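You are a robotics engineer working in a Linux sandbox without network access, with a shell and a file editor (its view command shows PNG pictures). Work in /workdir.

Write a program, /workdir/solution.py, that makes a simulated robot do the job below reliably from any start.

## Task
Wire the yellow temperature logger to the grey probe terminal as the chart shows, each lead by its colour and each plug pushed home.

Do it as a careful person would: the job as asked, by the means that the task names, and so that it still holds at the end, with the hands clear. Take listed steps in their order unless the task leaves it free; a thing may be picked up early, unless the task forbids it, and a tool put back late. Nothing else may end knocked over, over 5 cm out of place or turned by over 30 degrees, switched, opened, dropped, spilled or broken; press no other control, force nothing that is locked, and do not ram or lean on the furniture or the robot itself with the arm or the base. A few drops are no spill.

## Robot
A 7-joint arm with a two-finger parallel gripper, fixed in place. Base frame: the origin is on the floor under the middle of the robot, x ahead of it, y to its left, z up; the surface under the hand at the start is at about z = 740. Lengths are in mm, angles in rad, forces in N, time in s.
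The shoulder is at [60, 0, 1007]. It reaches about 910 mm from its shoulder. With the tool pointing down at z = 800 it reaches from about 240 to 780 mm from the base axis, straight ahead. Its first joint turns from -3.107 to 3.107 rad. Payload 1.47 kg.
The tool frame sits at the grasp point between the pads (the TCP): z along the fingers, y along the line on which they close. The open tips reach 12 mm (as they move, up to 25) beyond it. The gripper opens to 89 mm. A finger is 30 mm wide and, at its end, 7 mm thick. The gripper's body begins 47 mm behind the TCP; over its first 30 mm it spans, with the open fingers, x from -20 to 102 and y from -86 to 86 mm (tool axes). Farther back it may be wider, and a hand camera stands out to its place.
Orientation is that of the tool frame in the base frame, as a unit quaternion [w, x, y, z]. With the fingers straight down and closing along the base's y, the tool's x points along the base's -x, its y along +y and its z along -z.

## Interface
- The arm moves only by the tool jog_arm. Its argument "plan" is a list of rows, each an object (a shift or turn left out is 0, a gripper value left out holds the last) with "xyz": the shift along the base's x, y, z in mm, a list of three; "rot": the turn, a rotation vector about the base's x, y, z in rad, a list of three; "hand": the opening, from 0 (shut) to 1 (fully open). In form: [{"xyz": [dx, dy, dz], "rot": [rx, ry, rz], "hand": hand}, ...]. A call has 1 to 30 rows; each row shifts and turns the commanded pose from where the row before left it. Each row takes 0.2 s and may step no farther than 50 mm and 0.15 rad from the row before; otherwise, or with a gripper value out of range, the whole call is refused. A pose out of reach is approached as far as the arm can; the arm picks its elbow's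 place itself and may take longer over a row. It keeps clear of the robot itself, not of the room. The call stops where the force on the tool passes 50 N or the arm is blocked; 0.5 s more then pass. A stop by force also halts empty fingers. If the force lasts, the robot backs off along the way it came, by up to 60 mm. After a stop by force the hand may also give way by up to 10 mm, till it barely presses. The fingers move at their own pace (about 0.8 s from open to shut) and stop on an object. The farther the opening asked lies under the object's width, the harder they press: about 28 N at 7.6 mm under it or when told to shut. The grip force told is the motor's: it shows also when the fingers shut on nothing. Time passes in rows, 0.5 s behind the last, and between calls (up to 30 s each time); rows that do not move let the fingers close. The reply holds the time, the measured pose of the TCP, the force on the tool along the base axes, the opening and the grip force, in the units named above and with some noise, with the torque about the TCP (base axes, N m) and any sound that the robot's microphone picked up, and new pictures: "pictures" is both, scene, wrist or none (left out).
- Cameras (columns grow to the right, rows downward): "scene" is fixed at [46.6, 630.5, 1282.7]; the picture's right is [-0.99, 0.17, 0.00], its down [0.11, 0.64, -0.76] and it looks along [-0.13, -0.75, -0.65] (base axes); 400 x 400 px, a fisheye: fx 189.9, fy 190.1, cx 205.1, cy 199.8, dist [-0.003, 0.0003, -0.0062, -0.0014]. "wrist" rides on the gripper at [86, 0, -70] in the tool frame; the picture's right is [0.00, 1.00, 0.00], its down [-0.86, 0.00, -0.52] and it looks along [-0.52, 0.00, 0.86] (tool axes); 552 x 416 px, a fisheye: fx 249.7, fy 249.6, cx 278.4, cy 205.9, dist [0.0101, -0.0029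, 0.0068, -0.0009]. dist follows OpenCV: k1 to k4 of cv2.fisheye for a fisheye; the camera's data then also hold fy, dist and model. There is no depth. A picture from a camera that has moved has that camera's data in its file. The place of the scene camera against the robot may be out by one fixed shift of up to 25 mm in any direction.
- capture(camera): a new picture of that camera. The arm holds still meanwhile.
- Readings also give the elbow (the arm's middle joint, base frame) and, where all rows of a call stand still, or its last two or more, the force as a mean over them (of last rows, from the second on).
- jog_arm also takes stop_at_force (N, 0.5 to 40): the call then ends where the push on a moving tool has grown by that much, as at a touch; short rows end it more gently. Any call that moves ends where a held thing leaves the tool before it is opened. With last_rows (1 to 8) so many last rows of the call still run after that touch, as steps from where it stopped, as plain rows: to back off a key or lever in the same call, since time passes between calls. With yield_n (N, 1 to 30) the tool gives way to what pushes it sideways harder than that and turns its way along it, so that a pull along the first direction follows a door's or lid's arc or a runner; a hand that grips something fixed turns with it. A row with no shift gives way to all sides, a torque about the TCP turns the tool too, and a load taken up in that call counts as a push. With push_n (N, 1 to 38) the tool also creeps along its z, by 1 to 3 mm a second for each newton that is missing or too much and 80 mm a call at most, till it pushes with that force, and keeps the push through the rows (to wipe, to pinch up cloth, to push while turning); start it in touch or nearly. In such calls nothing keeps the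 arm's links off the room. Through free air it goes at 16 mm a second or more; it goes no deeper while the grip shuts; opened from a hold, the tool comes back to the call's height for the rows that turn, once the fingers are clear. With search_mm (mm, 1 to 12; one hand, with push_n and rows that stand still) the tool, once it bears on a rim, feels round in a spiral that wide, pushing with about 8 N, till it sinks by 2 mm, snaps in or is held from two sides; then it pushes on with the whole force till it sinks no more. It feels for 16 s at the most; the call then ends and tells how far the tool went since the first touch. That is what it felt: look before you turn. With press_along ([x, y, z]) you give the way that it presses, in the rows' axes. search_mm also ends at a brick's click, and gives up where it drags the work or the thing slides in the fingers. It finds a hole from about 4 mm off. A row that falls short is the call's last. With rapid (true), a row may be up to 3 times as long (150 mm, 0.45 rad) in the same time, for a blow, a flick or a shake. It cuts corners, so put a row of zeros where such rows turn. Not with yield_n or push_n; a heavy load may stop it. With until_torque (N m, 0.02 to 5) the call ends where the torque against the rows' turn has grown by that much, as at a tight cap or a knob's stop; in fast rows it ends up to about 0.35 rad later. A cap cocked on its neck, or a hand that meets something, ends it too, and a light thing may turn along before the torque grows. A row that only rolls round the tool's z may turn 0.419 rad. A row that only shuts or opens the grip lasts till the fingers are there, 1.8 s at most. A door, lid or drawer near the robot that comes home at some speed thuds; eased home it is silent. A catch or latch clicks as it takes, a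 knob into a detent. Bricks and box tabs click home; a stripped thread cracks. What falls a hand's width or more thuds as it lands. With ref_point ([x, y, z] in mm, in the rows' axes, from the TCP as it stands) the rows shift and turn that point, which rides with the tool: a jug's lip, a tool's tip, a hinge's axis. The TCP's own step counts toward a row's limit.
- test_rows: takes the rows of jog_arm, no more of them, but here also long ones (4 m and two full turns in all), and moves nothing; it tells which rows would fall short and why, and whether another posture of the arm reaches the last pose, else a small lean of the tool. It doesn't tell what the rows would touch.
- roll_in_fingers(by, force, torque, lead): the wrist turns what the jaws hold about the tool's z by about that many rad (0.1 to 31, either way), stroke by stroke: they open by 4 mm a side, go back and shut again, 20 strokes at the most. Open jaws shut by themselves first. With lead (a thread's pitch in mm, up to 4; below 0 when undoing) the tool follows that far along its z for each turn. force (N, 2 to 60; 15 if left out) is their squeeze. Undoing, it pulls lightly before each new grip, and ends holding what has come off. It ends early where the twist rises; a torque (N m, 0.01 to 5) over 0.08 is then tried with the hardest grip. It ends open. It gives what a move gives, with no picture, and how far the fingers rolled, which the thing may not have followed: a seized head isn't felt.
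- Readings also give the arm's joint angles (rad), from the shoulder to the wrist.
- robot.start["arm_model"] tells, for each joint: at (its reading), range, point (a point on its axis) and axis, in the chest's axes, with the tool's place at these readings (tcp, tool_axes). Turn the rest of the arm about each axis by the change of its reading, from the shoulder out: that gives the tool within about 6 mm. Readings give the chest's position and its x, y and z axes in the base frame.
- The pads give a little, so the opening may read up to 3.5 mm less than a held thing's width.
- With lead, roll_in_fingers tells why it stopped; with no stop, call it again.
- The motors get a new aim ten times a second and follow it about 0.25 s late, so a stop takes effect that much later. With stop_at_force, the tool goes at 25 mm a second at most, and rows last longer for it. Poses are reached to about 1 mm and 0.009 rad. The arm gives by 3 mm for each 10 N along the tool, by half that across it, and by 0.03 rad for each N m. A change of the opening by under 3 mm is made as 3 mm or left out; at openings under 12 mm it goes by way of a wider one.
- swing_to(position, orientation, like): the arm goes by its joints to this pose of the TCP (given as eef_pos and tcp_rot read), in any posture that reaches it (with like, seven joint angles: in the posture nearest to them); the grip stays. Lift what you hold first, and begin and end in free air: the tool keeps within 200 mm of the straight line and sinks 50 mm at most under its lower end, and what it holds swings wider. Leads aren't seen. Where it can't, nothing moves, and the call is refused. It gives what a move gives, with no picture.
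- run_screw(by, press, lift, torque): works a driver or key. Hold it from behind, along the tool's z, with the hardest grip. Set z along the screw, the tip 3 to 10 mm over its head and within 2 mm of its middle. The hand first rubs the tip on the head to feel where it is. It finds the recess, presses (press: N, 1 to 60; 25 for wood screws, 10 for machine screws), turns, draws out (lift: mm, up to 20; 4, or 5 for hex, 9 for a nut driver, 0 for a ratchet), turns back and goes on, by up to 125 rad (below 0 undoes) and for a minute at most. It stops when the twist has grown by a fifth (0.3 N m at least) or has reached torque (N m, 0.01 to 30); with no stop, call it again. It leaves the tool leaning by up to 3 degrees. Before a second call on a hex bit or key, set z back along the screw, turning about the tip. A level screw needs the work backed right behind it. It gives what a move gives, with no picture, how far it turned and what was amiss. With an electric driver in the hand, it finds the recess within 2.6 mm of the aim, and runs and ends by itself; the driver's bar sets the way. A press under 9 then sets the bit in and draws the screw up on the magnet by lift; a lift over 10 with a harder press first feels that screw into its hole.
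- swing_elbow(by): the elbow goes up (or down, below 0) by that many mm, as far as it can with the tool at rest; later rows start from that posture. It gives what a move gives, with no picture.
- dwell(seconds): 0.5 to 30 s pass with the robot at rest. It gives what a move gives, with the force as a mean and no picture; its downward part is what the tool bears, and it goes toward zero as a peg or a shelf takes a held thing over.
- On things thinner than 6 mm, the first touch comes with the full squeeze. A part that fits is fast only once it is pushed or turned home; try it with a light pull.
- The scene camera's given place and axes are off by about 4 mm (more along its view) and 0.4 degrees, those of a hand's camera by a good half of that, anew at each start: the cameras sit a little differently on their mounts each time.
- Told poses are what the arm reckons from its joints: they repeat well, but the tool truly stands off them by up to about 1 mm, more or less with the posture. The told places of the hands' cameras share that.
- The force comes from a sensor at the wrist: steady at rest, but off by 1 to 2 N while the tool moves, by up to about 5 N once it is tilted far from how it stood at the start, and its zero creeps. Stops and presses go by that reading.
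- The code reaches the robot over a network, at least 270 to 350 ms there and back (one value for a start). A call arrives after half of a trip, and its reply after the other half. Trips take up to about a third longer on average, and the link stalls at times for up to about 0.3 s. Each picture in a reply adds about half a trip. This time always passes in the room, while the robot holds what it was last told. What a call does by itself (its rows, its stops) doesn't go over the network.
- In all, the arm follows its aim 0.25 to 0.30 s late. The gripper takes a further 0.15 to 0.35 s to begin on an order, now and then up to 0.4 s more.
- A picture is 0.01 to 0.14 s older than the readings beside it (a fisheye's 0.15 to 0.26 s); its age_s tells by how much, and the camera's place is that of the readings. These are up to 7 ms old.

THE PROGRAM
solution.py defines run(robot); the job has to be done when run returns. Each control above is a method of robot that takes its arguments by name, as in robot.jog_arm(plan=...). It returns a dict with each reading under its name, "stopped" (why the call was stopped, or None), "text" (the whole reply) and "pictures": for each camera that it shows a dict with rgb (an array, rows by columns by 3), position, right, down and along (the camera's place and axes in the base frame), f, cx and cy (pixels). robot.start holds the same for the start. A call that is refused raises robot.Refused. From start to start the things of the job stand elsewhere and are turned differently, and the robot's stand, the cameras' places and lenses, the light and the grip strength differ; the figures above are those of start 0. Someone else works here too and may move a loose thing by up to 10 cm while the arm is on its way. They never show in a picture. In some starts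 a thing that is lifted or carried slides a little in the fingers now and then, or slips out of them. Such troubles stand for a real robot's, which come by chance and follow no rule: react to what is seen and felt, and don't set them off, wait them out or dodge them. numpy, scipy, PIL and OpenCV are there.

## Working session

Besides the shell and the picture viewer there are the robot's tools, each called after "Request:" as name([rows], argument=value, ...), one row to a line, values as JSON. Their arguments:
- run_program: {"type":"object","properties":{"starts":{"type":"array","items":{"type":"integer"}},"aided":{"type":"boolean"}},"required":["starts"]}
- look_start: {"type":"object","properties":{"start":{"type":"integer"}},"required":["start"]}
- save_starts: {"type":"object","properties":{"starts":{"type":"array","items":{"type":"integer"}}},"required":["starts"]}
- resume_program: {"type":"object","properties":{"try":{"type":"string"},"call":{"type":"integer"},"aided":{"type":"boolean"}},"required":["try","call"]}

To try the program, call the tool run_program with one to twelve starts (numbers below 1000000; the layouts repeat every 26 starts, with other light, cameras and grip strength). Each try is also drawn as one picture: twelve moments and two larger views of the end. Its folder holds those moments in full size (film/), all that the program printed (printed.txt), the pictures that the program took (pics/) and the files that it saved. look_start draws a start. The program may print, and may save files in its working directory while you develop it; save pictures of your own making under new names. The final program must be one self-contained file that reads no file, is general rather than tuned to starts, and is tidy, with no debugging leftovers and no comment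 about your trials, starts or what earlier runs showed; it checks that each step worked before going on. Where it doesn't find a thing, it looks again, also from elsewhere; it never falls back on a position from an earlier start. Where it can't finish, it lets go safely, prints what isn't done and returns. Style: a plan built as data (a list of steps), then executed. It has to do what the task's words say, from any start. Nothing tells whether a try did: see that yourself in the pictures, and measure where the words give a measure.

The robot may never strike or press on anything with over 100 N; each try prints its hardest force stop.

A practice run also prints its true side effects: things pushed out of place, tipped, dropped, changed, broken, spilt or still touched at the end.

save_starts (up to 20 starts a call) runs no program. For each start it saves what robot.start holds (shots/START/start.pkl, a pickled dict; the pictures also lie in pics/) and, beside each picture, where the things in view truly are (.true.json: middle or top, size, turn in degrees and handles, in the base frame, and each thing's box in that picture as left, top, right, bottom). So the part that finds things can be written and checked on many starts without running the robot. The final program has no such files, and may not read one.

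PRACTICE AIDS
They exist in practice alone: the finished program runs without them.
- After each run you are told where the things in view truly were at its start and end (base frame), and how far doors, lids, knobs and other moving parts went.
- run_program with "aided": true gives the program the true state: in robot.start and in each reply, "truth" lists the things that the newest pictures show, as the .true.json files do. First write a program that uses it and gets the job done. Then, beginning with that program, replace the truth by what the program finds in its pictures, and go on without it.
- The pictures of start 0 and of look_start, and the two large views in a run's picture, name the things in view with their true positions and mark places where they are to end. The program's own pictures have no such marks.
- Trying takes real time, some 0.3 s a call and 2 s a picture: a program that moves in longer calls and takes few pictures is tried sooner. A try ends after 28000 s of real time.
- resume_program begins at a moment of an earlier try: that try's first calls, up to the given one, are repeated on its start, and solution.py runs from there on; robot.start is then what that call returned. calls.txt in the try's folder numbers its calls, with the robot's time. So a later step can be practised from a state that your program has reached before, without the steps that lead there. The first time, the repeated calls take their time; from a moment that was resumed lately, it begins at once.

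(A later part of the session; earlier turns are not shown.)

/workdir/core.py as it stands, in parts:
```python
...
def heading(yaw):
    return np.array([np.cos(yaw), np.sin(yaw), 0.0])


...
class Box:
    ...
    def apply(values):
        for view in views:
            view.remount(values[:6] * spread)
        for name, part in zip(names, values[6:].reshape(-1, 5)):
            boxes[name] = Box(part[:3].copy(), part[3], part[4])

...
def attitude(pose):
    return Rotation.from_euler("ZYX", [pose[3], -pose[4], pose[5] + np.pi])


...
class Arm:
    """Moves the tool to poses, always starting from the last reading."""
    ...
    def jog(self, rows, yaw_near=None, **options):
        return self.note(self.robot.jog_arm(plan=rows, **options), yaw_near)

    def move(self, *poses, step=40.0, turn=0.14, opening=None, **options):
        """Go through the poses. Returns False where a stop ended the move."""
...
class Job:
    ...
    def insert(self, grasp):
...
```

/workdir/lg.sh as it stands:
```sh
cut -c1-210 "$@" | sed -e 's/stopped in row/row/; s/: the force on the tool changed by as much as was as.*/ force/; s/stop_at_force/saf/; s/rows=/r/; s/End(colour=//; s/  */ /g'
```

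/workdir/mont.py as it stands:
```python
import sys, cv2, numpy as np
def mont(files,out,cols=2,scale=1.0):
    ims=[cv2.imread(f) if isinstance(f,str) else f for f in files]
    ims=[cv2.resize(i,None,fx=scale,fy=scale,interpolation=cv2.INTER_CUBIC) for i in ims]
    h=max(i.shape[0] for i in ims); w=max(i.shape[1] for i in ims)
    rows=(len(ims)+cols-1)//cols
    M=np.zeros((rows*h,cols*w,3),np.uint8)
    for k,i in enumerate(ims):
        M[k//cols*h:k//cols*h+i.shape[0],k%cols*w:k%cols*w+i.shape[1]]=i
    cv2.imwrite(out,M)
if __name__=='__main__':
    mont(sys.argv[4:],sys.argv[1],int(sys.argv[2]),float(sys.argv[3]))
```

Request:
run_program(starts=[130,131,132,133,134,135,136,137,138,139,140,141], aided=true)

```text
start 130: the program ran to its end; ended at 1209 s after 543 calls; force stops 0; side effects: none; picture: runs/020_start130/film.png
truly, at the start (base frame, mm): blue lead middle [378.0, 183.0, 744.0]; blue plug middle [512.0, 191.0, 747.0], turned -72.0 degrees; blue plug middle [501.0, 240.0, 748.0], turned -71.0 degrees; white lead middle [569.0, -57.0, 743.0]; white plug middle [630.0, 81.0, 748.0], turned -17.0 degrees; white plug middle [698.0, -7.0, 748.0], turned -47.0 degrees; green lead middle [437.0, 340.0, 743.0]; green plug middle [374.0, 482.0, 748.0], turned 9.0 degrees; green plug middle [449.0, 463.0, 748.0], turned 26.0 degrees; red lead middle [615.0, -131.0, 743.0]; red plug middle [708.0, -24.0, 748.0], turned -35.0 degrees; red plug middle [749.0, -95.0, 748.0], turned -69.0 degrees; orange lead middle [528.0, 124.0, 744.0]; orange plug middle [573.0, 255.0, 748.0], turned -31.0 degrees; orange plug middle [618.0, 228.0, 748.0], turned -31.0 degrees; black lead middle [518.0, 61.0, 744.0]
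truly, at the end (base frame, mm): blue lead middle [545.0, 245.0, 768.0]; blue plug middle [716.0, 173.0, 784.0], turned -46.0 degrees; blue plug middle [479.0, 417.0, 784.0], turned -45.0 degrees; white lead middle [507.0, 222.0, 762.0]; white plug middle [507.0, 388.0, 784.0], turned -46.0 degrees; white plug middle [688.0, 202.0, 784.0], turned -46.0 degrees; green lead middle [617.0, 191.0, 778.0]; green plug middle [535.0, 360.0, 784.0], turned -45.0 degrees; green plug middle [771.0, 116.0, 784.0], turned -46.0 degrees; red lead middle [604.0, 142.0, 770.0]; red plug middle [562.0, 331.0, 784.0], turned -46.0 degrees; red plug middle [799.0, 88.0, 784.0], turned -46.0 degrees; orange lead middle [487.0, 19.0, 743.0]; orange plug middle [552.0, 188.0, 748.0], turned -23.0 degrees; orange plug middle [599.0, 36.0, 748.0], turned -45.0 degrees; black lead middle [586.0, 124.0, 758.0]
ABORTED
HOME 10 of 10 sim 1209 real 1458 calls 543 maps 22

start 131: the program ran to its end; ended at 1209 s after 550 calls; force stops 0; side effects: none; picture: runs/020_start131/film.png
truly, at the start (base frame, mm): blue lead middle [455.0, 82.0, 752.0]; blue plug middle [528.0, 207.0, 755.0], turned -38.0 degrees; blue plug middle [552.0, 170.0, 755.0], turned -40.0 degrees; white lead middle [677.0, -99.0, 753.0]; white plug middle [710.0, 44.0, 755.0], turned -20.0 degrees; white plug middle [729.0, 16.0, 755.0], turned -8.0 degrees; green lead middle [360.0, 470.0, 751.0]; green plug middle [501.0, 520.0, 755.0], turned -85.0 degrees; green plug middle [477.0, 488.0, 755.0], turned -90.0 degrees; red lead middle [664.0, -77.0, 751.0]; red plug middle [800.0, -53.0, 755.0], turned -113.0 degrees; red plug middle [794.0, -129.0, 755.0], turned -101.0 degrees;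 orange lead middle [437.0, 188.0, 751.0]; orange plug middle [481.0, 305.0, 755.0], turned -49.0 degrees; orange plug middle [562.0, 280.0, 755.0], turned -49.0 degrees; black lead middle [501.0, 43.0, 752.0]
truly, at the end (base frame, mm): blue lead middle [503.0, 68.0, 755.0]; blue plug middle [521.0, 211.0, 756.0], turned 175.0 degrees; blue plug middle [587.0, 141.0, 757.0], turned 108.0 degrees; white lead middle [541.0, 212.0, 771.0]; white plug middle [518.0, 365.0, 791.0], turned -49.0 degrees; green lead middle [360.0, 470.0, 751.0]; green plug middle [501.0, 520.0, 755.0], turned -85.0 degrees; green plug middle [477.0, 488.0, 755.0], turned -90.0 degrees; red lead middle [634.0, -66.0, 759.0]; red plug middle [651.0, -18.0, 755.0], turned -93.0 degrees; orange lead middle [632.0, 74.0, 772.0]; black lead middle [578.0, 96.0, 767.0]
plug in end 6 of 12: no plug came free
plug in end 6 of 12: the fingers came down on a cord
ABORTED
HOME 6 of 7 sim 1209 real 1426 calls 550 maps 23

start 132: the program ran to its end; ended at 1202 s after 579 calls; force stops 0; side effects: none; picture: runs/020_start132/film.png
truly, at the start (base frame, mm): blue lead middle [274.0, 377.0, 751.0]; blue plug middle [274.0, 515.0, 754.0], turned -10.0 degrees; blue plug middle [324.0, 507.0, 754.0], turned -12.0 degrees; white lead middle [336.0, 301.0, 749.0]; white plug middle [415.0, 418.0, 754.0], turned -21.0 degrees; white plug middle [441.0, 376.0, 754.0], turned -66.0 degrees; green lead middle [-7.0, 633.0, 750.0]; green plug middle [135.0, 673.0, 754.0], turned -77.0 degrees; green plug middle [119.0, 574.0, 754.0], turned -114.0 degrees; red lead middle [471.0, 277.0, 749.0]; red plug middle [615.0, 297.0, 754.0], turned -89.0 degrees; red plug middle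 [595.0, 284.0, 754.0], turned -95.0 degrees; orange lead middle [106.0, 478.0, 749.0]; orange plug middle [168.0, 571.0, 754.0], turned -71.0 degrees; orange plug middle [250.0, 548.0, 754.0], turned -63.0 degrees; black lead middle [217.0, 353.0, 750.0]
truly, at the end (base frame, mm): blue lead middle [266.0, 491.0, 764.0]; blue plug middle [201.0, 692.0, 789.0], turned -45.0 degrees; blue plug middle [435.0, 447.0, 789.0], turned -46.0 degrees; white lead middle [234.0, 487.0, 767.0]; white plug middle [228.0, 664.0, 789.0], turned -46.0 degrees; white plug middle [408.0, 475.0, 789.0], turned -47.0 degrees; green lead middle [298.0, 444.0, 772.0]; green plug middle [255.0, 636.0, 789.0], turned -46.0 degrees; green plug middle [488.0, 391.0, 789.0], turned -46.0 degrees; red lead middle [444.0, 237.0, 758.0]; red plug middle [389.0, 364.0, 754.0], turned 2.0 degrees; red plug middle [515.0, 363.0, 789.0], turned -46.0 degrees; orange lead middle [346.0, 409.0, 770.0]; orange plug middle [307.0, 579.0, 789.0], turned -47.0 degrees; orange plug middle [542.0, 335.0, 789.0], turned -48.0 degrees; black lead middle [291.0, 474.0, 750.0]
read the chart: the chart's words do not match the terminal's labels
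read the chart: the chart's words do not match the terminal's labels
ABORTED
HOME 9 of 9 sim 1202 real 1435 calls 579 maps 18

start 133: the program ran to its end; ended at 1230 s after 559 calls; force stops 0; side effects: none; picture: runs/020_start133/film.png
truly, at the start (base frame, mm): blue lead middle [320.0, 336.0, 746.0]; blue plug middle [290.0, 450.0, 750.0], turned -29.0 degrees; blue plug middle [374.0, 488.0, 750.0], turned -7.0 degrees; white lead middle [382.0, 178.0, 747.0]; white plug middle [490.0, 254.0, 750.0], turned -56.0 degrees; white plug middle [507.0, 243.0, 750.0], turned -67.0 degrees; green lead middle [109.0, 464.0, 747.0]; green plug middle [182.0, 572.0, 750.0], turned -51.0 degrees; green plug middle [208.0, 567.0, 750.0], turned -32.0 degrees; red lead middle [578.0, 87.0, 745.0]; red plug middle [613.0, 232.0, 750.0], turned 17.0 degrees; red plug middle [580.0, 187.0, 750.0], turned 24.0 degrees; orange lead middle [164.0, 432.0, 745.0]; orange plug middle [255.0, 540.0, 750.0], turned -51.0 degrees; orange plug middle [288.0, 499.0, 750.0], turned -51.0 degrees; black lead middle [374.0, 245.0, 749.0]
truly, at the end (base frame, mm): blue lead middle [308.0, 440.0, 765.0]; blue plug middle [264.0, 634.0, 787.0], turned -46.0 degrees; blue plug middle [496.0, 386.0, 787.0], turned -47.0 degrees; white lead middle [215.0, 380.0, 748.0]; white plug middle [349.0, 309.0, 750.0], turned -122.0 degrees; white plug middle [290.0, 278.0, 750.0], turned -121.0 degrees; green lead middle [237.0, 441.0, 753.0]; green plug middle [320.0, 575.0, 787.0], turned -46.0 degrees; green plug middle [364.0, 461.0, 750.0], turned -38.0 degrees; red lead middle [412.0, 374.0, 776.0]; red plug middle [349.0, 546.0, 787.0], turned -46.0 degrees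; red plug middle [581.0, 298.0, 787.0], turned -48.0 degrees; orange lead middle [454.0, 352.0, 768.0]; orange plug middle [377.0, 516.0, 787.0], turned -45.0 degrees; orange plug middle [613.0, 271.0, 787.0], turned -47.0 degrees; black lead middle [384.0, 329.0, 762.0]
ABORTED
HOME 7 of 9 sim 1229 real 1455 calls 559 maps 20

start 134: the program ran to its end; ended at 65 s after 28 calls; force stops 0; side effects: none; picture: runs/020_start134/film.png
truly, at the start (base frame, mm): blue lead middle [324.0, 365.0, 746.0]; blue plug middle [377.0, 492.0, 751.0], turned -20.0 degrees; blue plug middle [463.0, 427.0, 751.0], turned -51.0 degrees; white lead middle [299.0, 230.0, 743.0]; white plug middle [381.0, 318.0, 751.0], turned -70.0 degrees; white plug middle [447.0, 282.0, 751.0], turned -59.0 degrees; green lead middle [182.0, 660.0, 746.0]; green plug middle [245.0, 779.0, 751.0], turned -49.0 degrees; green plug middle [295.0, 740.0, 751.0], turned -74.0 degrees; red lead middle [480.0, 122.0, 746.0]; red plug middle [576.0, 234.0, 751.0], turned -71.0 degrees; red plug middle [609.0, 159.0, 751.0], turned -58.0 degrees; orange lead middle [203.0, 538.0, 746.0]; orange plug middle [349.0, 559.0, 751.0], turned -87.0 degrees; orange plug middle [331.0, 519.0, 751.0], turned -97.0 degrees; black lead middle [428.0, 241.0, 747.0]
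truly, at the end (base frame, mm): blue lead middle [324.0, 365.0, 746.0]; blue plug middle [377.0, 492.0, 751.0], turned -20.0 degrees; blue plug middle [463.0, 427.0, 751.0], turned -51.0 degrees; white lead middle [299.0, 230.0, 743.0]; white plug middle [381.0, 318.0, 751.0], turned -70.0 degrees; white plug middle [447.0, 282.0, 751.0], turned -59.0 degrees; green lead middle [182.0, 660.0, 746.0]; green plug middle [245.0, 779.0, 751.0], turned -49.0 degrees; green plug middle [295.0, 740.0, 751.0], turned -74.0 degrees; red lead middle [480.0, 122.0, 746.0]; red plug middle [609.0, 159.0, 751.0], turned -58.0 degrees; orange lead middle [203.0, 538.0, 746.0]; orange plug middle [349.0, 559.0, 751.0], turned -87.0 degrees; orange plug middle [331.0, 519.0, 751.0], turned -97.0 degrees; black lead middle [428.0, 241.0, 747.0]; black plug middle [446.0, 380.0, 751.0], turned -34.0 degrees
read the chart: the chart's words do not match the terminal's labels
read the chart: the chart's words do not match the terminal's labels
read the chart: the chart's words do not match the terminal's labels
Not done: read the chart
HOME 0 of 0 sim 65 real 70 calls 28 maps 0

start 135: the program ran to its end; ended at 1246 s after 548 calls; force stops 0; side effects: none; picture: runs/020_start135/film.png
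truly, at the start (base frame, mm): blue lead middle [389.0, 191.0, 748.0]; blue plug middle [516.0, 270.0, 751.0], turned -64.0 degrees; blue plug middle [525.0, 188.0, 751.0], turned -72.0 degrees; white lead middle [361.0, -56.0, 748.0]; white plug middle [479.0, -21.0, 751.0], turned -93.0 degrees; white plug middle [513.0, -76.0, 751.0], turned -90.0 degrees; green lead middle [336.0, 443.0, 747.0]; green plug middle [476.0, 459.0, 751.0], turned -127.0 degrees; green plug middle [436.0, 315.0, 751.0], turned -117.0 degrees; red lead middle [448.0, -113.0, 747.0]; red plug middle [594.0, -154.0, 751.0], turned -116.0 degrees; red plug middle [545.0, -165.0, 751.0], turned -78.0 degrees; orange lead middle [427.0, 397.0, 747.0]; orange plug middle [582.0, 444.0, 751.0], turned -74.0 degrees; orange plug middle [531.0, 327.0, 751.0], turned -72.0 degrees; black lead middle [442.0, 177.0, 748.0]
truly, at the end (base frame, mm): blue lead middle [446.0, 235.0, 757.0]; blue plug middle [598.0, 396.0, 788.0], turned -92.0 degrees; blue plug middle [439.0, 15.0, 752.0], turned -135.0 degrees; white lead middle [514.0, 229.0, 765.0]; white plug middle [597.0, 355.0, 788.0], turned -92.0 degrees; white plug middle [586.0, 96.0, 788.0], turned -93.0 degrees; green lead middle [489.0, 149.0, 768.0]; green plug middle [595.0, 315.0, 788.0], turned -92.0 degrees; green plug middle [582.0, -25.0, 788.0], turned -92.0 degrees; red lead middle [522.0, 111.0, 776.0]; red plug middle [594.0, 275.0, 788.0], turned -92.0 degrees; orange lead middle [485.0, 61.0, 764.0]; orange plug middle [587.0, 234.0, 788.0], turned -91.0 degrees; black lead middle [406.0, 14.0, 756.0]; black plug middle [434.0, -9.0, 751.0], turned -155.0 degrees; black plug middle [583.0, 15.0, 788.0], turned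 -92.0 degrees
ABORTED
HOME 9 of 10 sim 1246 real 1608 calls 542 maps 19

start 136: the program ran to its end; ended at 664 s after 294 calls; force stops 5, the hardest at 69 N; side effects: tl green lead is still touched; picture: runs/020_start136/film.png
truly, at the start (base frame, mm): blue lead middle [214.0, 419.0, 742.0]; blue plug middle [285.0, 521.0, 746.0], turned 163.0 degrees; blue plug middle [328.0, 501.0, 745.0], turned 118.0 degrees; white lead middle [441.0, 312.0, 740.0]; white plug middle [531.0, 414.0, 745.0], turned -49.0 degrees; white plug middle [567.0, 377.0, 745.0], turned -47.0 degrees; green lead middle [122.0, 550.0, 741.0]; green plug middle [180.0, 679.0, 745.0], turned -38.0 degrees; green plug middle [221.0, 645.0, 745.0], turned -39.0 degrees; red lead middle [487.0, 189.0, 740.0]; red plug middle [536.0, 288.0, 745.0], turned -70.0 degrees; red plug middle [632.0, 265.0, 745.0], turned -62.0 degrees; orange lead middle [175.0, 573.0, 742.0]; orange plug middle [289.0, 654.0, 745.0], turned -63.0 degrees; orange plug middle [311.0, 606.0, 745.0], turned -70.0 degrees; black lead middle [297.0, 321.0, 740.0]
truly, at the end (base frame, mm): blue lead middle [222.0, 405.0, 741.0]; blue plug middle [296.0, 508.0, 746.0], turned 155.0 degrees; blue plug middle [331.0, 496.0, 745.0], turned 132.0 degrees; white lead middle [348.0, 270.0, 740.0]; white plug middle [475.0, 369.0, 745.0], turned -58.0 degrees; white plug middle [461.0, 287.0, 745.0], turned -49.0 degrees; green lead middle [384.0, 438.0, 812.0]; green plug middle [323.0, 656.0, 782.0], turned -44.0 degrees; green plug middle [395.0, 350.0, 749.0], turned -85.0 degrees; red lead middle [487.0, 189.0, 740.0]; red plug middle [536.0, 288.0, 745.0], turned -70.0 degrees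; red plug middle [632.0, 265.0, 745.0], turned -62.0 degrees; orange lead middle [425.0, 400.0, 760.0]; orange plug middle [379.0, 598.0, 782.0], turned -46.0 degrees; orange plug middle [612.0, 350.0, 782.0], turned -47.0 degrees; black lead middle [379.0, 409.0, 753.0]
plug in end 4 of 12: the fingers came down on a cord
plug in end 6 of 12: the arm did not get to [493. 252. 873.]: the force on the tool passed its limit at 69 N (the readings are from after the stop); the commanded pose is now the measured one
plug in end 6 of 12: the arm did not get to [493. 252. 873.]: the force on the tool passed its limit at 66 N (the readings are from after the stop); the commanded pose is now the measured one
plug in end 6 of 12: the arm did not get to [493. 252. 873.]: the force on the tool passed its limit at 67 N (the readings are from after the stop); the commanded pose is now the measured one
plug in end 6 of 12: the arm did not get to [493. 252. 873.]: the force on the tool passed its limit at 66 N (the readings are from after the stop); the commanded pose is now the measured one
plug in end 6 of 12: the arm did not get to [493. 252. 873.]: the force on the tool passed its limit at 66 N (the readings are from after the stop); the commanded pose is now the measured one
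ABORTED
HOME 4 of 5 sim 664 real 881 calls 294 maps 10

start 137: the program ran to its end; ended at 1162 s after 527 calls; force stops 0; side effects: none; picture: runs/020_start137/film.png
truly, at the start (base frame, mm): blue lead middle [441.0, -114.0, 744.0]; blue plug middle [550.0, -202.0, 748.0], turned -151.0 degrees; blue plug middle [493.0, -245.0, 748.0], turned -142.0 degrees; white lead middle [266.0, -213.0, 745.0]; white plug middle [339.0, -338.0, 748.0], turned -172.0 degrees; white plug middle [286.0, -339.0, 748.0], turned -144.0 degrees; green lead middle [697.0, 46.0, 744.0]; green plug middle [847.0, -16.0, 748.0], turned -115.0 degrees; green plug middle [767.0, -26.0, 748.0], turned -95.0 degrees; red lead middle [208.0, -348.0, 745.0]; red plug middle [266.0, -454.0, 748.0], turned -115.0 degrees; red plug middle [221.0, -487.0, 748.0], turned 176.0 degrees; orange lead middle [523.0, -67.0, 744.0]; orange plug middle [631.0, -127.0, 748.0], turned -153.0 degrees; orange plug middle [633.0, -158.0, 748.0], turned -109.0 degrees; black lead middle [319.0, -251.0, 744.0]
truly, at the end (base frame, mm): blue lead middle [513.0, -169.0, 758.0]; blue plug middle [693.0, -101.0, 783.0], turned -128.0 degrees; blue plug middle [481.0, -364.0, 783.0], turned -129.0 degrees; white lead middle [537.0, -184.0, 764.0]; white plug middle [669.0, -131.0, 783.0], turned -128.0 degrees; white plug middle [507.0, -336.0, 783.0], turned -129.0 degrees; green lead middle [494.0, -260.0, 765.0]; green plug middle [645.0, -162.0, 783.0], turned -127.0 degrees; green plug middle [436.0, -427.0, 783.0], turned -129.0 degrees; red lead middle [468.0, -282.0, 771.0]; red plug middle [622.0, -192.0, 783.0], turned -128.0 degrees; red plug middle [410.0,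 -455.0, 783.0], turned -130.0 degrees; orange lead middle [444.0, -317.0, 766.0]; orange plug middle [595.0, -220.0, 783.0], turned -127.0 degrees; orange plug middle [388.0, -487.0, 783.0], turned -129.0 degrees; black lead middle [455.0, -162.0, 752.0]
plug in end 12 of 12: no loose plug is in reach
plug in end 12 of 12: no loose plug is in reach
plug in end 12 of 12: no loose plug is in reach
plug in end 12 of 12: no loose plug is in reach
plug in end 12 of 12: no loose plug is in reach
plug in end 12 of 12: no loose plug is in reach
Not done: plug in end 12 of 12
HOME 7 of 11 sim 1162 real 1436 calls 527 maps 13

start 138: the program ran to its end; ended at 1257 s after 546 calls; force stops 0; side effects: none; picture: runs/020_start138/film.png
truly, at the start (base frame, mm): blue lead middle [401.0, 31.0, 748.0]; blue plug middle [484.0, 141.0, 746.0], turned -59.0 degrees; blue plug middle [502.0, 90.0, 746.0], turned -22.0 degrees; white lead middle [259.0, -62.0, 740.0]; white plug middle [403.0, -44.0, 746.0], turned -127.0 degrees; white plug middle [374.0, -132.0, 746.0], turned -97.0 degrees; green lead middle [426.0, 384.0, 742.0]; green plug middle [575.0, 430.0, 746.0], turned -89.0 degrees; green plug middle [548.0, 328.0, 746.0], turned -86.0 degrees; red lead middle [370.0, -215.0, 742.0]; red plug middle [503.0, -187.0, 746.0], turned -85.0 degrees; red plug middle [505.0, -285.0, 746.0], turned -113.0 degrees; orange lead middle [358.0, 259.0, 742.0]; orange plug middle [455.0, 280.0, 746.0], turned -115.0 degrees; orange plug middle [516.0, 220.0, 746.0], turned -119.0 degrees; black lead middle [406.0, 14.0, 743.0]
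truly, at the end (base frame, mm): blue lead middle [415.0, 300.0, 769.0]; blue plug middle [573.0, 300.0, 783.0], turned -88.0 degrees; blue plug middle [320.0, 234.0, 747.0], turned -160.0 degrees; white lead middle [459.0, 129.0, 755.0]; white plug middle [574.0, 261.0, 783.0], turned -90.0 degrees; white plug middle [575.0, 1.0, 783.0], turned -90.0 degrees; green lead middle [495.0, 78.0, 767.0]; green plug middle [570.0, 221.0, 783.0], turned -90.0 degrees; red lead middle [476.0, 12.0, 758.0]; red plug middle [574.0, 181.0, 783.0], turned -89.0 degrees; orange lead middle [515.0, -31.0, 766.0]; orange plug middle [574.0, 141.0, 783.0], turned -89.0 degrees; black lead middle [316.0, 362.0, 791.0]; black plug middle [321.0, 186.0, 746.0], turned -167.0 degrees; black plug middle [270.0, 334.0, 753.0], turned -174.0 degrees; large fountain tier middle [348.0, 540.0, 756.0], turned -90.0 degrees
plug in end 4 of 12: the fingers came down on a cord
ABORTED
HOME 8 of 9 sim 1257 real 1678 calls 544 maps 18

start 139: the program ran to its end; ended at 991 s after 419 calls; force stops 0; side effects: none; picture: runs/020_start139/film.png
truly, at the start (base frame, mm): blue lead middle [121.0, 511.0, 750.0]; blue plug middle [174.0, 602.0, 753.0], turned -86.0 degrees; blue plug middle [249.0, 597.0, 753.0], turned -61.0 degrees; white lead middle [295.0, 279.0, 750.0]; white plug middle [382.0, 372.0, 753.0], turned -52.0 degrees; white plug middle [411.0, 366.0, 753.0], turned -53.0 degrees; green lead middle [-32.0, 588.0, 749.0]; green plug middle [49.0, 721.0, 753.0], turned -36.0 degrees; green plug middle [52.0, 666.0, 753.0], turned -34.0 degrees; red lead middle [483.0, 171.0, 740.0]; red plug middle [438.0, 307.0, 753.0], turned -2.0 degrees; red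 plug middle [588.0, 293.0, 754.0], turned -16.0 degrees; orange lead middle [61.0, 555.0, 749.0]; orange plug middle [92.0, 649.0, 753.0], turned -75.0 degrees; orange plug middle [203.0, 641.0, 753.0], turned -66.0 degrees; black lead middle [204.0, 270.0, 749.0]
truly, at the end (base frame, mm): blue lead middle [199.0, 525.0, 764.0]; blue plug middle [137.0, 718.0, 790.0], turned -43.0 degrees; blue plug middle [382.0, 483.0, 789.0], turned -43.0 degrees; white lead middle [202.0, 549.0, 772.0]; white plug middle [166.0, 691.0, 790.0], turned -43.0 degrees; white plug middle [356.0, 513.0, 790.0], turned -44.0 degrees; green lead middle [276.0, 499.0, 783.0]; green plug middle [196.0, 664.0, 790.0], turned -42.0 degrees; green plug middle [443.0, 432.0, 790.0], turned -43.0 degrees; red lead middle [277.0, 448.0, 771.0]; red plug middle [225.0, 637.0, 790.0], turned -43.0 degrees; red plug middle [472.0, 404.0, 790.0], turned -43.0 degrees; orange lead middle [330.0, 446.0, 775.0]; orange plug middle [251.0, 606.0, 790.0], turned -42.0 degrees; orange plug middle [498.0, 374.0, 789.0], turned -44.0 degrees; black lead middle [274.0, 420.0, 764.0]
HOME 9 of 12 sim 991 real 1398 calls 419 maps 15

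start 140: the program ran to its end; ended at 1235 s after 513 calls; force stops 0; side effects: none; picture: runs/020_start140/film.png
truly, at the start (base frame, mm): blue lead middle [322.0, 195.0, 734.0]; blue plug middle [452.0, 216.0, 739.0], turned -98.0 degrees; blue plug middle [463.0, 158.0, 739.0], turned -89.0 degrees; white lead middle [427.0, 13.0, 737.0]; white plug middle [564.0, 33.0, 739.0], turned -94.0 degrees; white plug middle [560.0, -19.0, 739.0], turned -94.0 degrees; green lead middle [429.0, 526.0, 734.0]; green plug middle [565.0, 572.0, 739.0], turned -88.0 degrees; green plug middle [552.0, 541.0, 739.0], turned -55.0 degrees; red lead middle [356.0, -101.0, 734.0]; red plug middle [445.0, -7.0, 739.0], turned -67.0 degrees; red plug middle [507.0, -69.0, 739.0], turned -68.0 degrees; orange lead middle [423.0, 359.0, 734.0]; orange plug middle [542.0, 409.0, 739.0], turned -78.0 degrees; orange plug middle [567.0, 378.0, 739.0], turned -77.0 degrees; black lead middle [375.0, 43.0, 734.0]
truly, at the end (base frame, mm): blue lead middle [495.0, 239.0, 755.0]; blue plug middle [578.0, 419.0, 774.0], turned -84.0 degrees; blue plug middle [613.0, 83.0, 774.0], turned -84.0 degrees; white lead middle [496.0, 235.0, 766.0]; white plug middle [582.0, 381.0, 774.0], turned 97.0 degrees; white plug middle [609.0, 121.0, 774.0], turned 96.0 degrees; green lead middle [544.0, 167.0, 757.0]; green plug middle [586.0, 342.0, 774.0], turned -84.0 degrees; green plug middle [621.0, 6.0, 774.0], turned -84.0 degrees; red lead middle [529.0, 144.0, 757.0]; red plug middle [590.0, 304.0, 774.0], turned -84.0 degrees; red plug middle [625.0, -32.0, 774.0], turned -85.0 degrees; orange lead middle [548.0, 91.0, 753.0]; orange plug middle [594.0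, 266.0, 774.0], turned -84.0 degrees; orange plug middle [625.0, -71.0, 774.0], turned -85.0 degrees; black lead middle [480.0, 122.0, 751.0]
plug in end 11 of 12: the fingers came down on a cord
HOME 11 of 12 sim 1234 real 1550 calls 513 maps 19

start 141: the program ran to its end; ended at 1111 s after 508 calls; force stops 0; side effects: none; picture: runs/020_start141/film.png
truly, at the start (base frame, mm): blue lead middle [532.0, 79.0, 739.0]; blue plug middle [643.0, 185.0, 742.0], turned -61.0 degrees; blue plug middle [642.0, 125.0, 741.0], turned -36.0 degrees; white lead middle [463.0, -59.0, 740.0]; white plug middle [569.0, -96.0, 745.0], turned -98.0 degrees; white plug middle [571.0, -140.0, 742.0], turned -137.0 degrees; green lead middle [536.0, 365.0, 737.0]; green plug middle [672.0, 406.0, 742.0], turned -98.0 degrees; green plug middle [669.0, 348.0, 742.0], turned -72.0 degrees; red lead middle [588.0, -175.0, 737.0]; red plug middle [698.0, -87.0, 742.0], turned -91.0 degrees; red plug middle [697.0, -139.0, 742.0], turned -91.0 degrees; orange lead middle [537.0, 147.0, 737.0]; orange plug middle [610.0, 208.0, 742.0], turned -6.0 degrees; black lead middle [567.0, -32.0, 738.0]; black plug middle [702.0, 5.0, 741.0], turned -85.0 degrees
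truly, at the end (base frame, mm): blue lead middle [610.0, 121.0, 758.0]; blue plug middle [722.0, -41.0, 778.0], turned -86.0 degrees; white lead middle [475.0, -29.0, 744.0]; white plug middle [590.0, -48.0, 742.0], turned -81.0 degrees; white plug middle [602.0, -67.0, 742.0], turned -106.0 degrees; green lead middle [642.0, 45.0, 768.0]; green plug middle [728.0, -120.0, 778.0], turned 93.0 degrees; red lead middle [626.0, -7.0, 763.0]; red plug middle [731.0, -160.0, 778.0], turned -86.0 degrees; orange lead middle [620.0, -41.0, 762.0]; orange plug middle [709.0, 139.0, 778.0], turned -86.0 degrees; orange plug middle [733.0, -200.0, 778.0], turned -86.0 degrees; black lead middle [586.0, -1.0, 752.0]; black plug middle [708.0, 99.0, 778.0], turned -85.0 degrees; black plug middle [720.0, -81.0, 778.0], turned -86.0 degrees
truly, parts that move: burger press lever turns from 0 (shut) to 80 (open) degrees: 80 at the start, 80 to 80 on the way, 80 at the end
plug in end 11 of 12: no loose plug is in reach
plug in end 11 of 12: no loose plug is in reach
plug in end 11 of 12: no loose plug is in reach
plug in end 11 of 12: no loose plug is in reach
plug in end 11 of 12: no loose plug is in reach
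plug in end 11 of 12: no loose plug is in reach
Not done: plug in end 11 of 12
HOME 8 of 10 sim 1110 real 1440 calls 508 maps 16
```

```bash
cd /workdir && cat > sm.py <<'EOF'
import sys,re,glob
for run in sys.argv[1:]:
  for f in sorted(glob.glob(f'runs/{run}*/log.txt')):
    print('==',f.split('/')[1]); line=''; k=-1; where=None; t=0; looks=0
    for l in open(f):
        m=re.match(r'(\w+) real=\d+ ?(.*)',l)
        if m:
            where=m[1]
            if where=='choose_grasp': looks=0
            if where in('pick','tug'):
                if line: print(line)
                k+=1; g=re.match(r'\[(\w+) at \[(.*?)\] yaw (\S+) pitch (\S+) open \S+ clutter (\S+) score (\S+) cost (\S+) -> (.*)\]',m[2])
                at=','.join('%.0f'%float(x) for x in g[2].split())
                line=f'{k} #{n} t{t} L{looks} {g[1]} {at} y{g[3]} p{g[4]} c{g[5]} s{g[6]} '+re.sub(r'\.\d*','',g[8]).replace('terminal','T').replace('logger','L').replace('  ',' ')
            if where=='push_from_behind': line+=' FORK'
        elif l.startswith('!!'): line+=' !'+l.split(': ',1)[1][:45].strip()
        elif (m:=re.match(r'\s+#(\d+) (t=(\d+))?',l)):
            n=m[1]
            if m[3]: t=m[3]
            else: looks+=1
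            if 'search_mm' in l: line+=' SEARCH'
            if 'HEARD' in l: line+=' '+l.split('HEARD')[1].split()[0]+'@'+((re.search(r'(?:stop_at_force|push_n)=(\d+)',l) or [0,where])[1])
    print(line)
EOF
python3 sm.py 020_start130 020_start137 020_start139; grep -n -A22 "^insert" runs/020_start137/log.txt | sh lg.sh | cut -c1-120 | grep -B9 -A9 push_from | head -44
```

```text
== 020_start130
0 #35 t61 L5 black 179,85 y0.01 p0.2 c0 s1.28 T2 snap@22
1 #59 t119 L5 black 125,125 y0.47 p0.0 c0 s1.31 L5 snap@22
2 #83 t176 L5 blue 40,124 y-0.43 p0.0 c0 s1.32 L0 snap@22
3 #107 t235 L5 blue 35,167 y-1.30 p0.0 c0 s1.32 tug [ 15 202]
4 #127 t276 L5 blue 42,174 y-1.33 p0.0 c0 s1.32 T1 snap@32
5 #152 t341 L5 orange 166,119 y0.55 p0.0 c0 s1.31 tug [238 239 ]
6 #173 t387 L5 white 267,179 y0.23 p0.0 c0 s1.24 tug [283 247]
7 #197 t434 L7 green -214,46 y0.95 p0.0 c0 s1.32 L2 snap@22
8 #221 t493 L5 green -74,69 y0.99 p0.2 c0 s0.96 tug [-94 167 ]
9 #241 t530 L5 green 14,131 y1.13 p0.0 c0 s1.32 tug [ 4 271 ]
10 #262 t575 L5 green -44,116 y0.53 p0.0 c0 s1.19 tug [-87 171 ]
11 #282 t616 L5 green -121,130 y0.83 p0.2 c5 s1.32 T3 snap@22
12 #307 t688 L5 red 379,201 y-0.01 p0.0 c0 s1.30 tug [378 271]
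13 #333 t736 L8 white 351,170 y-0.19 p0.0 c11 s1.29 T0 snap@32
14 #370 t818 L11 orange 117,145 y0.14 p0.0 c2 s1.12 tug [ 81 280]
15 #390 t856 L5 white 238,248 y0.77 p0.0 c1 s1.06 tug [330 287]
16 #411 t900 L5 white 240,223 y1.00 p0.0 c2 s1.32 L1 snap@22
17 #440 t969 L7 red 443,231 y-0.07 p0.0 c0 s1.31 tug [438 301]
18 #462 t1011 L6 red 385,266 y0.06 p0.0 c0 s1.32 tug [321 294]
19 #484 t1055 L6 orange 215,233 y0.03 p0.0 c0 s1.31 tug [289 300]
20 #505 t1097 L5 red 444,267 y-0.14 p0.2 c17 s1.32 T4 snap@22
21 #529 t1159 L5 red 289,236 y1.11 p0.0 c0 s1.32 L3 snap@22
== 020_start137
0 #35 t64 L5 orange -44,57 y-0.38 p0.38 c0 s1.30 L4 FORK
1 #67 t142 L5 orange -9,38 y0.31 p0.38 c0 s1.32 T5 snap@22
2 #92 t213 L5 blue 142,93 y-0.05 p0.2 c0 s1.23 T1 FORK
3 #124 t291 L5 blue 84,112 y0.33 p0.0 c0 s1.12 tug [107 178]
4 #144 t334 L5 blue 70,118 y0.69 p0.0 c0 s1.31 L0 snap@22
5 #170 t395 L6 green -255,-41 y0.24 p0.38 c0 s1.29 L2 snap@32
6 #196 t467 L5 green -186,45 y0.80 p0.0 c0 s1.29 T3 snap@22
7 #221 t540 L5 white 340,189 y-0.28 p0.0 c0 s1.32 T0 snap@22
8 #255 t619 L10 white 309,132 y-1.39 p0.0 c0 s1.33 L1 snap@22
9 #290 t703 L10 red 489,148 y-0.96 p0.2 c0 s1.31 T4 FORK
10 #332 t797 L10 red 458,102 y-0.66 p0.0 c0 s1.31 L3 snap@22
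11 #367 t880 L10 black 242,136 y0.01 p0.0 c0 s0.95 tug [242 205]
12 #397 t938 L10 black 260,133 y-0.07 p0.0 c0 s1.27 L5 FORK !no loose plug is in reach !no loose plug is in reach !no loose plug is in reach !no loose plug is in reach !no loose plug is in reach !no loose plug is in reach
== 020_start139
0 #35 t64 L5 blue 60,37 y-0.30 p0.38 c0 s1.32 T1 FORK
1 #67 t145 L5 blue 13,81 y0.05 p0.2 c9 s1.32 L0 snap@22
2 #91 t201 L5 orange -91,102 y-0.56 p0.2 c0 s1.33 L4 FORK
3 #123 t278 L5 orange 1,52 y0.19 p0.38 c0 s1.32 T5 FORK
4 #158 t367 L6 white 336,129 y-0.08 p0.0 c0 s1.27 tug [357 195]
5 #178 t408 L5 white 355,137 y0.08 p0.0 c0 s1.32 T0 snap@22
6 #202 t467 L5 white 310,107 y-0.69 p0.0 c0 s1.33 L1 snap@22
7 #227 t534 L5 black 230,160 y-0.08 p0.0 c0 s1.27 T2 snap@22
8 #251 t591 L5 black 176,166 y1.03 p0.0 c0 s1.24 L5 snap@32
9 #276 t650 L5 green -164,83 y0.13 p0.2 c0 s1.30 L2 snap@32
10 #301 t710 L5 green -121,93 y1.02 p0.0 c0 s1.30 T3 snap@32
11 #327 t782 L5 red 524,20 y0.44 p0.0 c0 s1.31 T4 snap@32
12 #352 t846 L5 red 350,140 y-0.21 p0.0 c0 s0.97 tug [329 238]
13 #375 t890 L6 red 309,151 y0.60 p0.0 c0 s1.13 tug [365 233]
14 #396 t932 L5 red 286,173 y1.02 p0.0 c0 s1.32 L3 snap@22
54:insert real=91 [orange at [-43.5 57.3] yaw -0.38 pitch 0.38 open 25.5 clutter 0 score 1.30 cost 46 -> logger4]
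55- #43 t=90 r9 saf=8 -> [58. 52.7 23.1] w=14.0 el=23 F=[ 0. -0.3 -0.1] 
56- #44 t=91 r4 saf=8 -> [58. 44.7 22.8] w=14.0 el=23 F=[-0.3 -0.5 0. ] 
57- #45 t=96 r25 saf=10 -> [56.9 32.2 22.5] w=14.0 el=22 F=[-1. 1. -0.2] STOP row 18 force
58- #46 t=99 r30 saf=22 -> [57.1 30.3 22.4] w=14.0 el=22 F=[-1.6 0.5 1.4] STOP row 14 force
59- #47 t=104 r30 saf=32 -> [57.8 21.6 19.6] w=14.0 el=21 F=[-4.1 2.1 3. ] STOP row 20 force
60- #48 t=106 r3 -> [57.8 21.7 19.6] w=22.0 el=21 F=[-0.6 0.1 0.3] 
61-push_from_behind real=123 the orange plug in socket 5 of the logger 14.0
62- #49 t=108 r6 -> [57.3 55.7 19.9] w=22.0 el=3 F=[-0.2 -0.4 0. ] 
63- #50 t=110 r2 -> [58.4 55.4 19.7] w=7.9 el=4 F=[-0.2 -0.3 0.1] 
64- #51 t=112 r3 -> [58.4 55.4 19.7] w=7.9 el=4 F=[-0.2 -0.3 0.1] 
65- #52 t=117 r30 saf=30 -> [57.7 43.7 19.3] w=8.3 el=3 F=[-4.3 2.5 3. ] STOP row 21 force
66- #53 t=120 r30 saf=40 -> [57.6 42.7 18.6] w=8.3 el=4 F=[-5.4 2.9 3.5] STOP row 12 force
67- #54 t=122 r5 -> [57.4 54.3 20.2] w=7.9 el=5 F=[-0.4 -0.2 0. ] 
68- #55 t=124 r3 -> [57.2 54.2 20.2] w=22.0 el=5 F=[-0.4 -0.2 0. ] 
69- #56 t=126 r4 -> [57.7 54.3 92.4] w=22.0 el=4 F=[-0.3 -0.2 0. ] 
70-wire_one_end real=144 0
--
118- #93 t=216 r3 -> [142.7 92.6 92.9] w=25.6 el=11 F=[-0.4 -0.3 0.2] 
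--
128:insert real=303 [blue at [141.5 92.9] yaw -0.05 pitch 0.2 open 25.5 clutter 0 score 1.23 cost 85 -> terminal1]
129- #100 t=238 r9 saf=8 -> [242.5 47.3 22.5] w=14.0 el=53 F=[-0.7 -0.2 0. ] 
130- #101 t=240 r4 saf=8 -> [240.9 41.8 22.2] w=14.0 el=53 F=[-0.6 0. 0.2] 
131- #102 t=244 r25 saf=10 -> [241.1 32.4 21. ] w=14.0 el=56 F=[-0.4 -0.1 -1.4] STOP row 16 force
132- #103 t=247 r30 saf=22 -> [241.4 29.3 19.5] w=14.0 el=58 F=[-1.8 1.1 0.3] STOP row 14 force
133- #104 t=253 r30 saf=32 -> [241.6 16.8 15.6] w=14.0 el=61 F=[-4. 2.4 3.5] STOP row 23 force
134- #105 t=255 r3 -> [241.5 16.8 15.7] w=22.3 el=61 F=[-1. -0.1 0.1] 
135-push_from_behind real=332 the blue plug in socket 2 of the terminal 14.0
136- #106 t=257 r6 -> [241.9 55.5 20.1] w=22.3 el=59 F=[-0.5 -0.2 0.2] 
137- #107 t=258 r2 -> [242. 56.5 20. ] w=8.6 el=59 F=[-0.5 -0.1 0.2] 
138- #108 t=260 r3 -> [242. 56.4 20. ] w=8.6 el=59 F=[-0.6 -0. 0.1] 
139- #109 t=265 r30 saf=30 -> [241.7 43.7 18.3] w=8.6 el=62 F=[-2.8 2. 0.9] STOP row 21 force
140- #110 t=268 r30 saf=40 -> [242. 42.7 17.3] w=8.6 el=62 F=[-4.4 4. 3. ] STOP row 12 force
141- #111 t=270 r5 -> [241.7 54.3 20.6] w=8.6 el=59 F=[-0.5 0.2 0.1] 
142- #112 t=272 r3 -> [241.7 54.2 20.7] w=22.0 el=59 F=[-0.6 0.2 0.1] 
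143- #113 t=273 r4 -> [241.7 54.9 92.6] w=22.0 el=43 F=[-0.5 0. 0.1] 
144-wire_one_end real=353 0
--
357- #283 t=692 rswing -> [100.1 279.9 92.7] w=88.9 el=-118 F=[-0.6 0.7 0.2] 
--
377:insert real=919 [red at [489.2 147.5] yaw -0.96 pitch 0.2 open 25.5 clutter 0 score 1.31 cost 250 -> terminal4]
378- #298 t=730 r9 saf=8 -> [356.9 48.3 22.4] w=14.0 el=-3 F=[-0.4 0.3 -0.2] 
379- #299 t=732 r4 saf=8 -> [357.1 41.3 22. ] w=14.0 el=-2 F=[-0.6 0.5 -0.1] 
380- #300 t=736 r25 saf=10 -> [357.2 27.9 20.3] w=14.0 el=-2 F=[-0.4 -0.1 -2.2] STOP row 20 force
```

```bash
cd /workdir && cat > exp.py <<'EOF'
import core as c, numpy as np
np.set_printoptions(suppress=True,precision=2,linewidth=200)
class X:
    def __init__(s,robot,ahead=0,down=18.6):
        s.arm=arm=c.Arm(robot); s.p0=p0=arm.pose.copy(); s.h=h=c.heading(p0[3]); s.A=np.array([h,c.heading(p0[3]+np.pi/2),c.UP])
        s.tip=c.attitude(p0).inv().apply(ahead*h-down*c.UP); s.f0=s.front()
    def front(s): return s.arm.pose[:3]+c.attitude(s.arm.pose).apply(s.tip)
    def st(s,tag):
        arm=s.arm; r=arm.reply; print(tag,r['clock'],(s.A@(s.front()-s.f0)).round(1),'rot',arm.pose[3:]-s.p0[3:],'F',(s.A@arm.force).round(1),(s.A@r['wrist_force']).round(1),'T',s.A@r['ft_torque'],'w',arm.opening,r.get('heard',''),str(r['stopped'])[:30])
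    def push(s,n,d,f,**k): s.arm.jog([{'xyz':(d*s.h).tolist()}]*n,stop_at_force=f,**k); s.st(f'push{f}')
    def press(s,f,rows=8,**k): s.arm.jog([{}]*rows if isinstance(rows,int) else rows,push_n=f,press_along=s.h.tolist(),ref_point=(s.front()-s.arm.pose[:3]).tolist(),**k); s.st(f'press{f}')
EOF
cat > solution.py <<'EOF'
import sys; sys.path.insert(0,'/workdir')
from exp import *
def run(robot):
    x=X(robot,15,20)
    x.push(20,1,5)
    for f in (10,18,24,28,32,35,38,38):
        x.press(f,10,yield_n=1)
        if x.arm.sounds: break
    x.push(6,1,1)
    x.arm.move(x.p0); x.st('back')
EOF
```

```text
(no output)
```

Request:
resume_program(try="020_start137", call=51)

```text
start 137: the program ran to its end; ended at 124 s after 5 calls; force stops 0; side effects: none; picture: runs/021_start137/film.png
truly, at the start (base frame, mm): blue lead middle [441.0, -114.0, 744.0]; blue plug middle [550.0, -202.0, 748.0], turned -151.0 degrees; blue plug middle [493.0, -245.0, 748.0], turned -142.0 degrees; white lead middle [266.0, -213.0, 745.0]; white plug middle [339.0, -338.0, 748.0], turned -172.0 degrees; white plug middle [286.0, -339.0, 748.0], turned -144.0 degrees; green lead middle [697.0, 46.0, 744.0]; green plug middle [847.0, -16.0, 748.0], turned -115.0 degrees; green plug middle [767.0, -26.0, 748.0], turned -95.0 degrees; red lead middle [208.0, -348.0, 745.0]; red plug middle [266.0, -454.0, 748.0], turned -115.0 degrees; red plug middle [221.0, -487.0, 748.0], turned 176.0 degrees; orange lead middle [523.0, -67.0, 744.0]; orange plug middle [631.0, -127.0, 748.0], turned -153.0 degrees; orange plug middle [633.0, -158.0, 748.0], turned -109.0 degrees; black lead middle [319.0, -251.0, 744.0]
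truly, at the end (base frame, mm): blue lead middle [441.0, -114.0, 744.0]; blue plug middle [550.0, -202.0, 748.0], turned -151.0 degrees; blue plug middle [493.0, -245.0, 748.0], turned -142.0 degrees; white lead middle [266.0, -213.0, 745.0]; white plug middle [339.0, -338.0, 748.0], turned -172.0 degrees; white plug middle [286.0, -339.0, 748.0], turned -144.0 degrees; green lead middle [697.0, 46.0, 744.0]; green plug middle [847.0, -16.0, 748.0], turned -115.0 degrees; green plug middle [767.0, -26.0, 748.0], turned -95.0 degrees; red lead middle [208.0, -348.0, 745.0]; red plug middle [266.0, -454.0, 748.0], turned -115.0 degrees; red plug middle [221.0, -487.0, 748.0], turned 176.0 degrees; orange lead middle [515.0, -109.0, 752.0]; orange plug middle [597.0, -222.0, 783.0], turned -128.0 degrees; orange plug middle [632.0, -159.0, 748.0], turned -110.0 degrees; black lead middle [319.0, -251.0, 744.0]
push5 115.6 [10.9  0.9 -0.2] rot [ 0. -0.  0.] F [-1.1 -0.2  0.3] [-1.1 -0.2  0.3] T [ 0.08 -0.01  0.01] w 8.3  stopped in row 15: the force o
press10 118.5 [11.1  1.  -0.4] rot [ 0.   -0.02  0.  ] F [-9.3 -0.6  1.5] [-9.6 -0.2  1. ] T [0.08 0.17 0.02] w 8.3  None
press18 121.3 [14.7  1.  -0.5] rot [ 0.   -0.03 -0.  ] F [-15.7  -0.7   1.7] [-16.3  -0.8   1.5] T [0.09 0.27 0.  ] w 8.3 snap None
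push1 122.6 [14.9  1.1 -0.4] rot [ 0.   -0.03  0.  ] F [-1.8 -0.6  0.6] [-1.8 -0.6  0.6] T [0.07 0.02 0.01] w 8.3  stopped in row 2: the force on
back 123.9 [ 0.1 -0.4  0.1] rot [ 0. -0. -0.] F [-0.  -0.3  0.2] [-0.  -0.3  0.2] T [0.06 0.01 0.01] w 7.9  None
```

```bash
cd /workdir && cat > mm.py <<'EOF'
import sys,glob,cv2
from mont import mont
d=glob.glob(f'runs/{sys.argv[1]}*')[0]
idx=eval('['+sys.argv[2]+']'); x0,x1=(int(a)+420 for a in (sys.argv[3:5] or (-300,560)))
ims=[]
for i in idx:
    im=cv2.imread(f'{d}/map{i:02d}.png')[90:480,x0:x1].copy(); cv2.putText(im,str(i),(2,16),0,.6,(255,255,255),2); ims.append(im)
mont(ims,'v/a.png',max(1,1750//(x1-x0)))
EOF
python3 mm.py 020_start130 "3,4,5,6,7,8,9,10,11" -200 380
```

```text
(no output)
```

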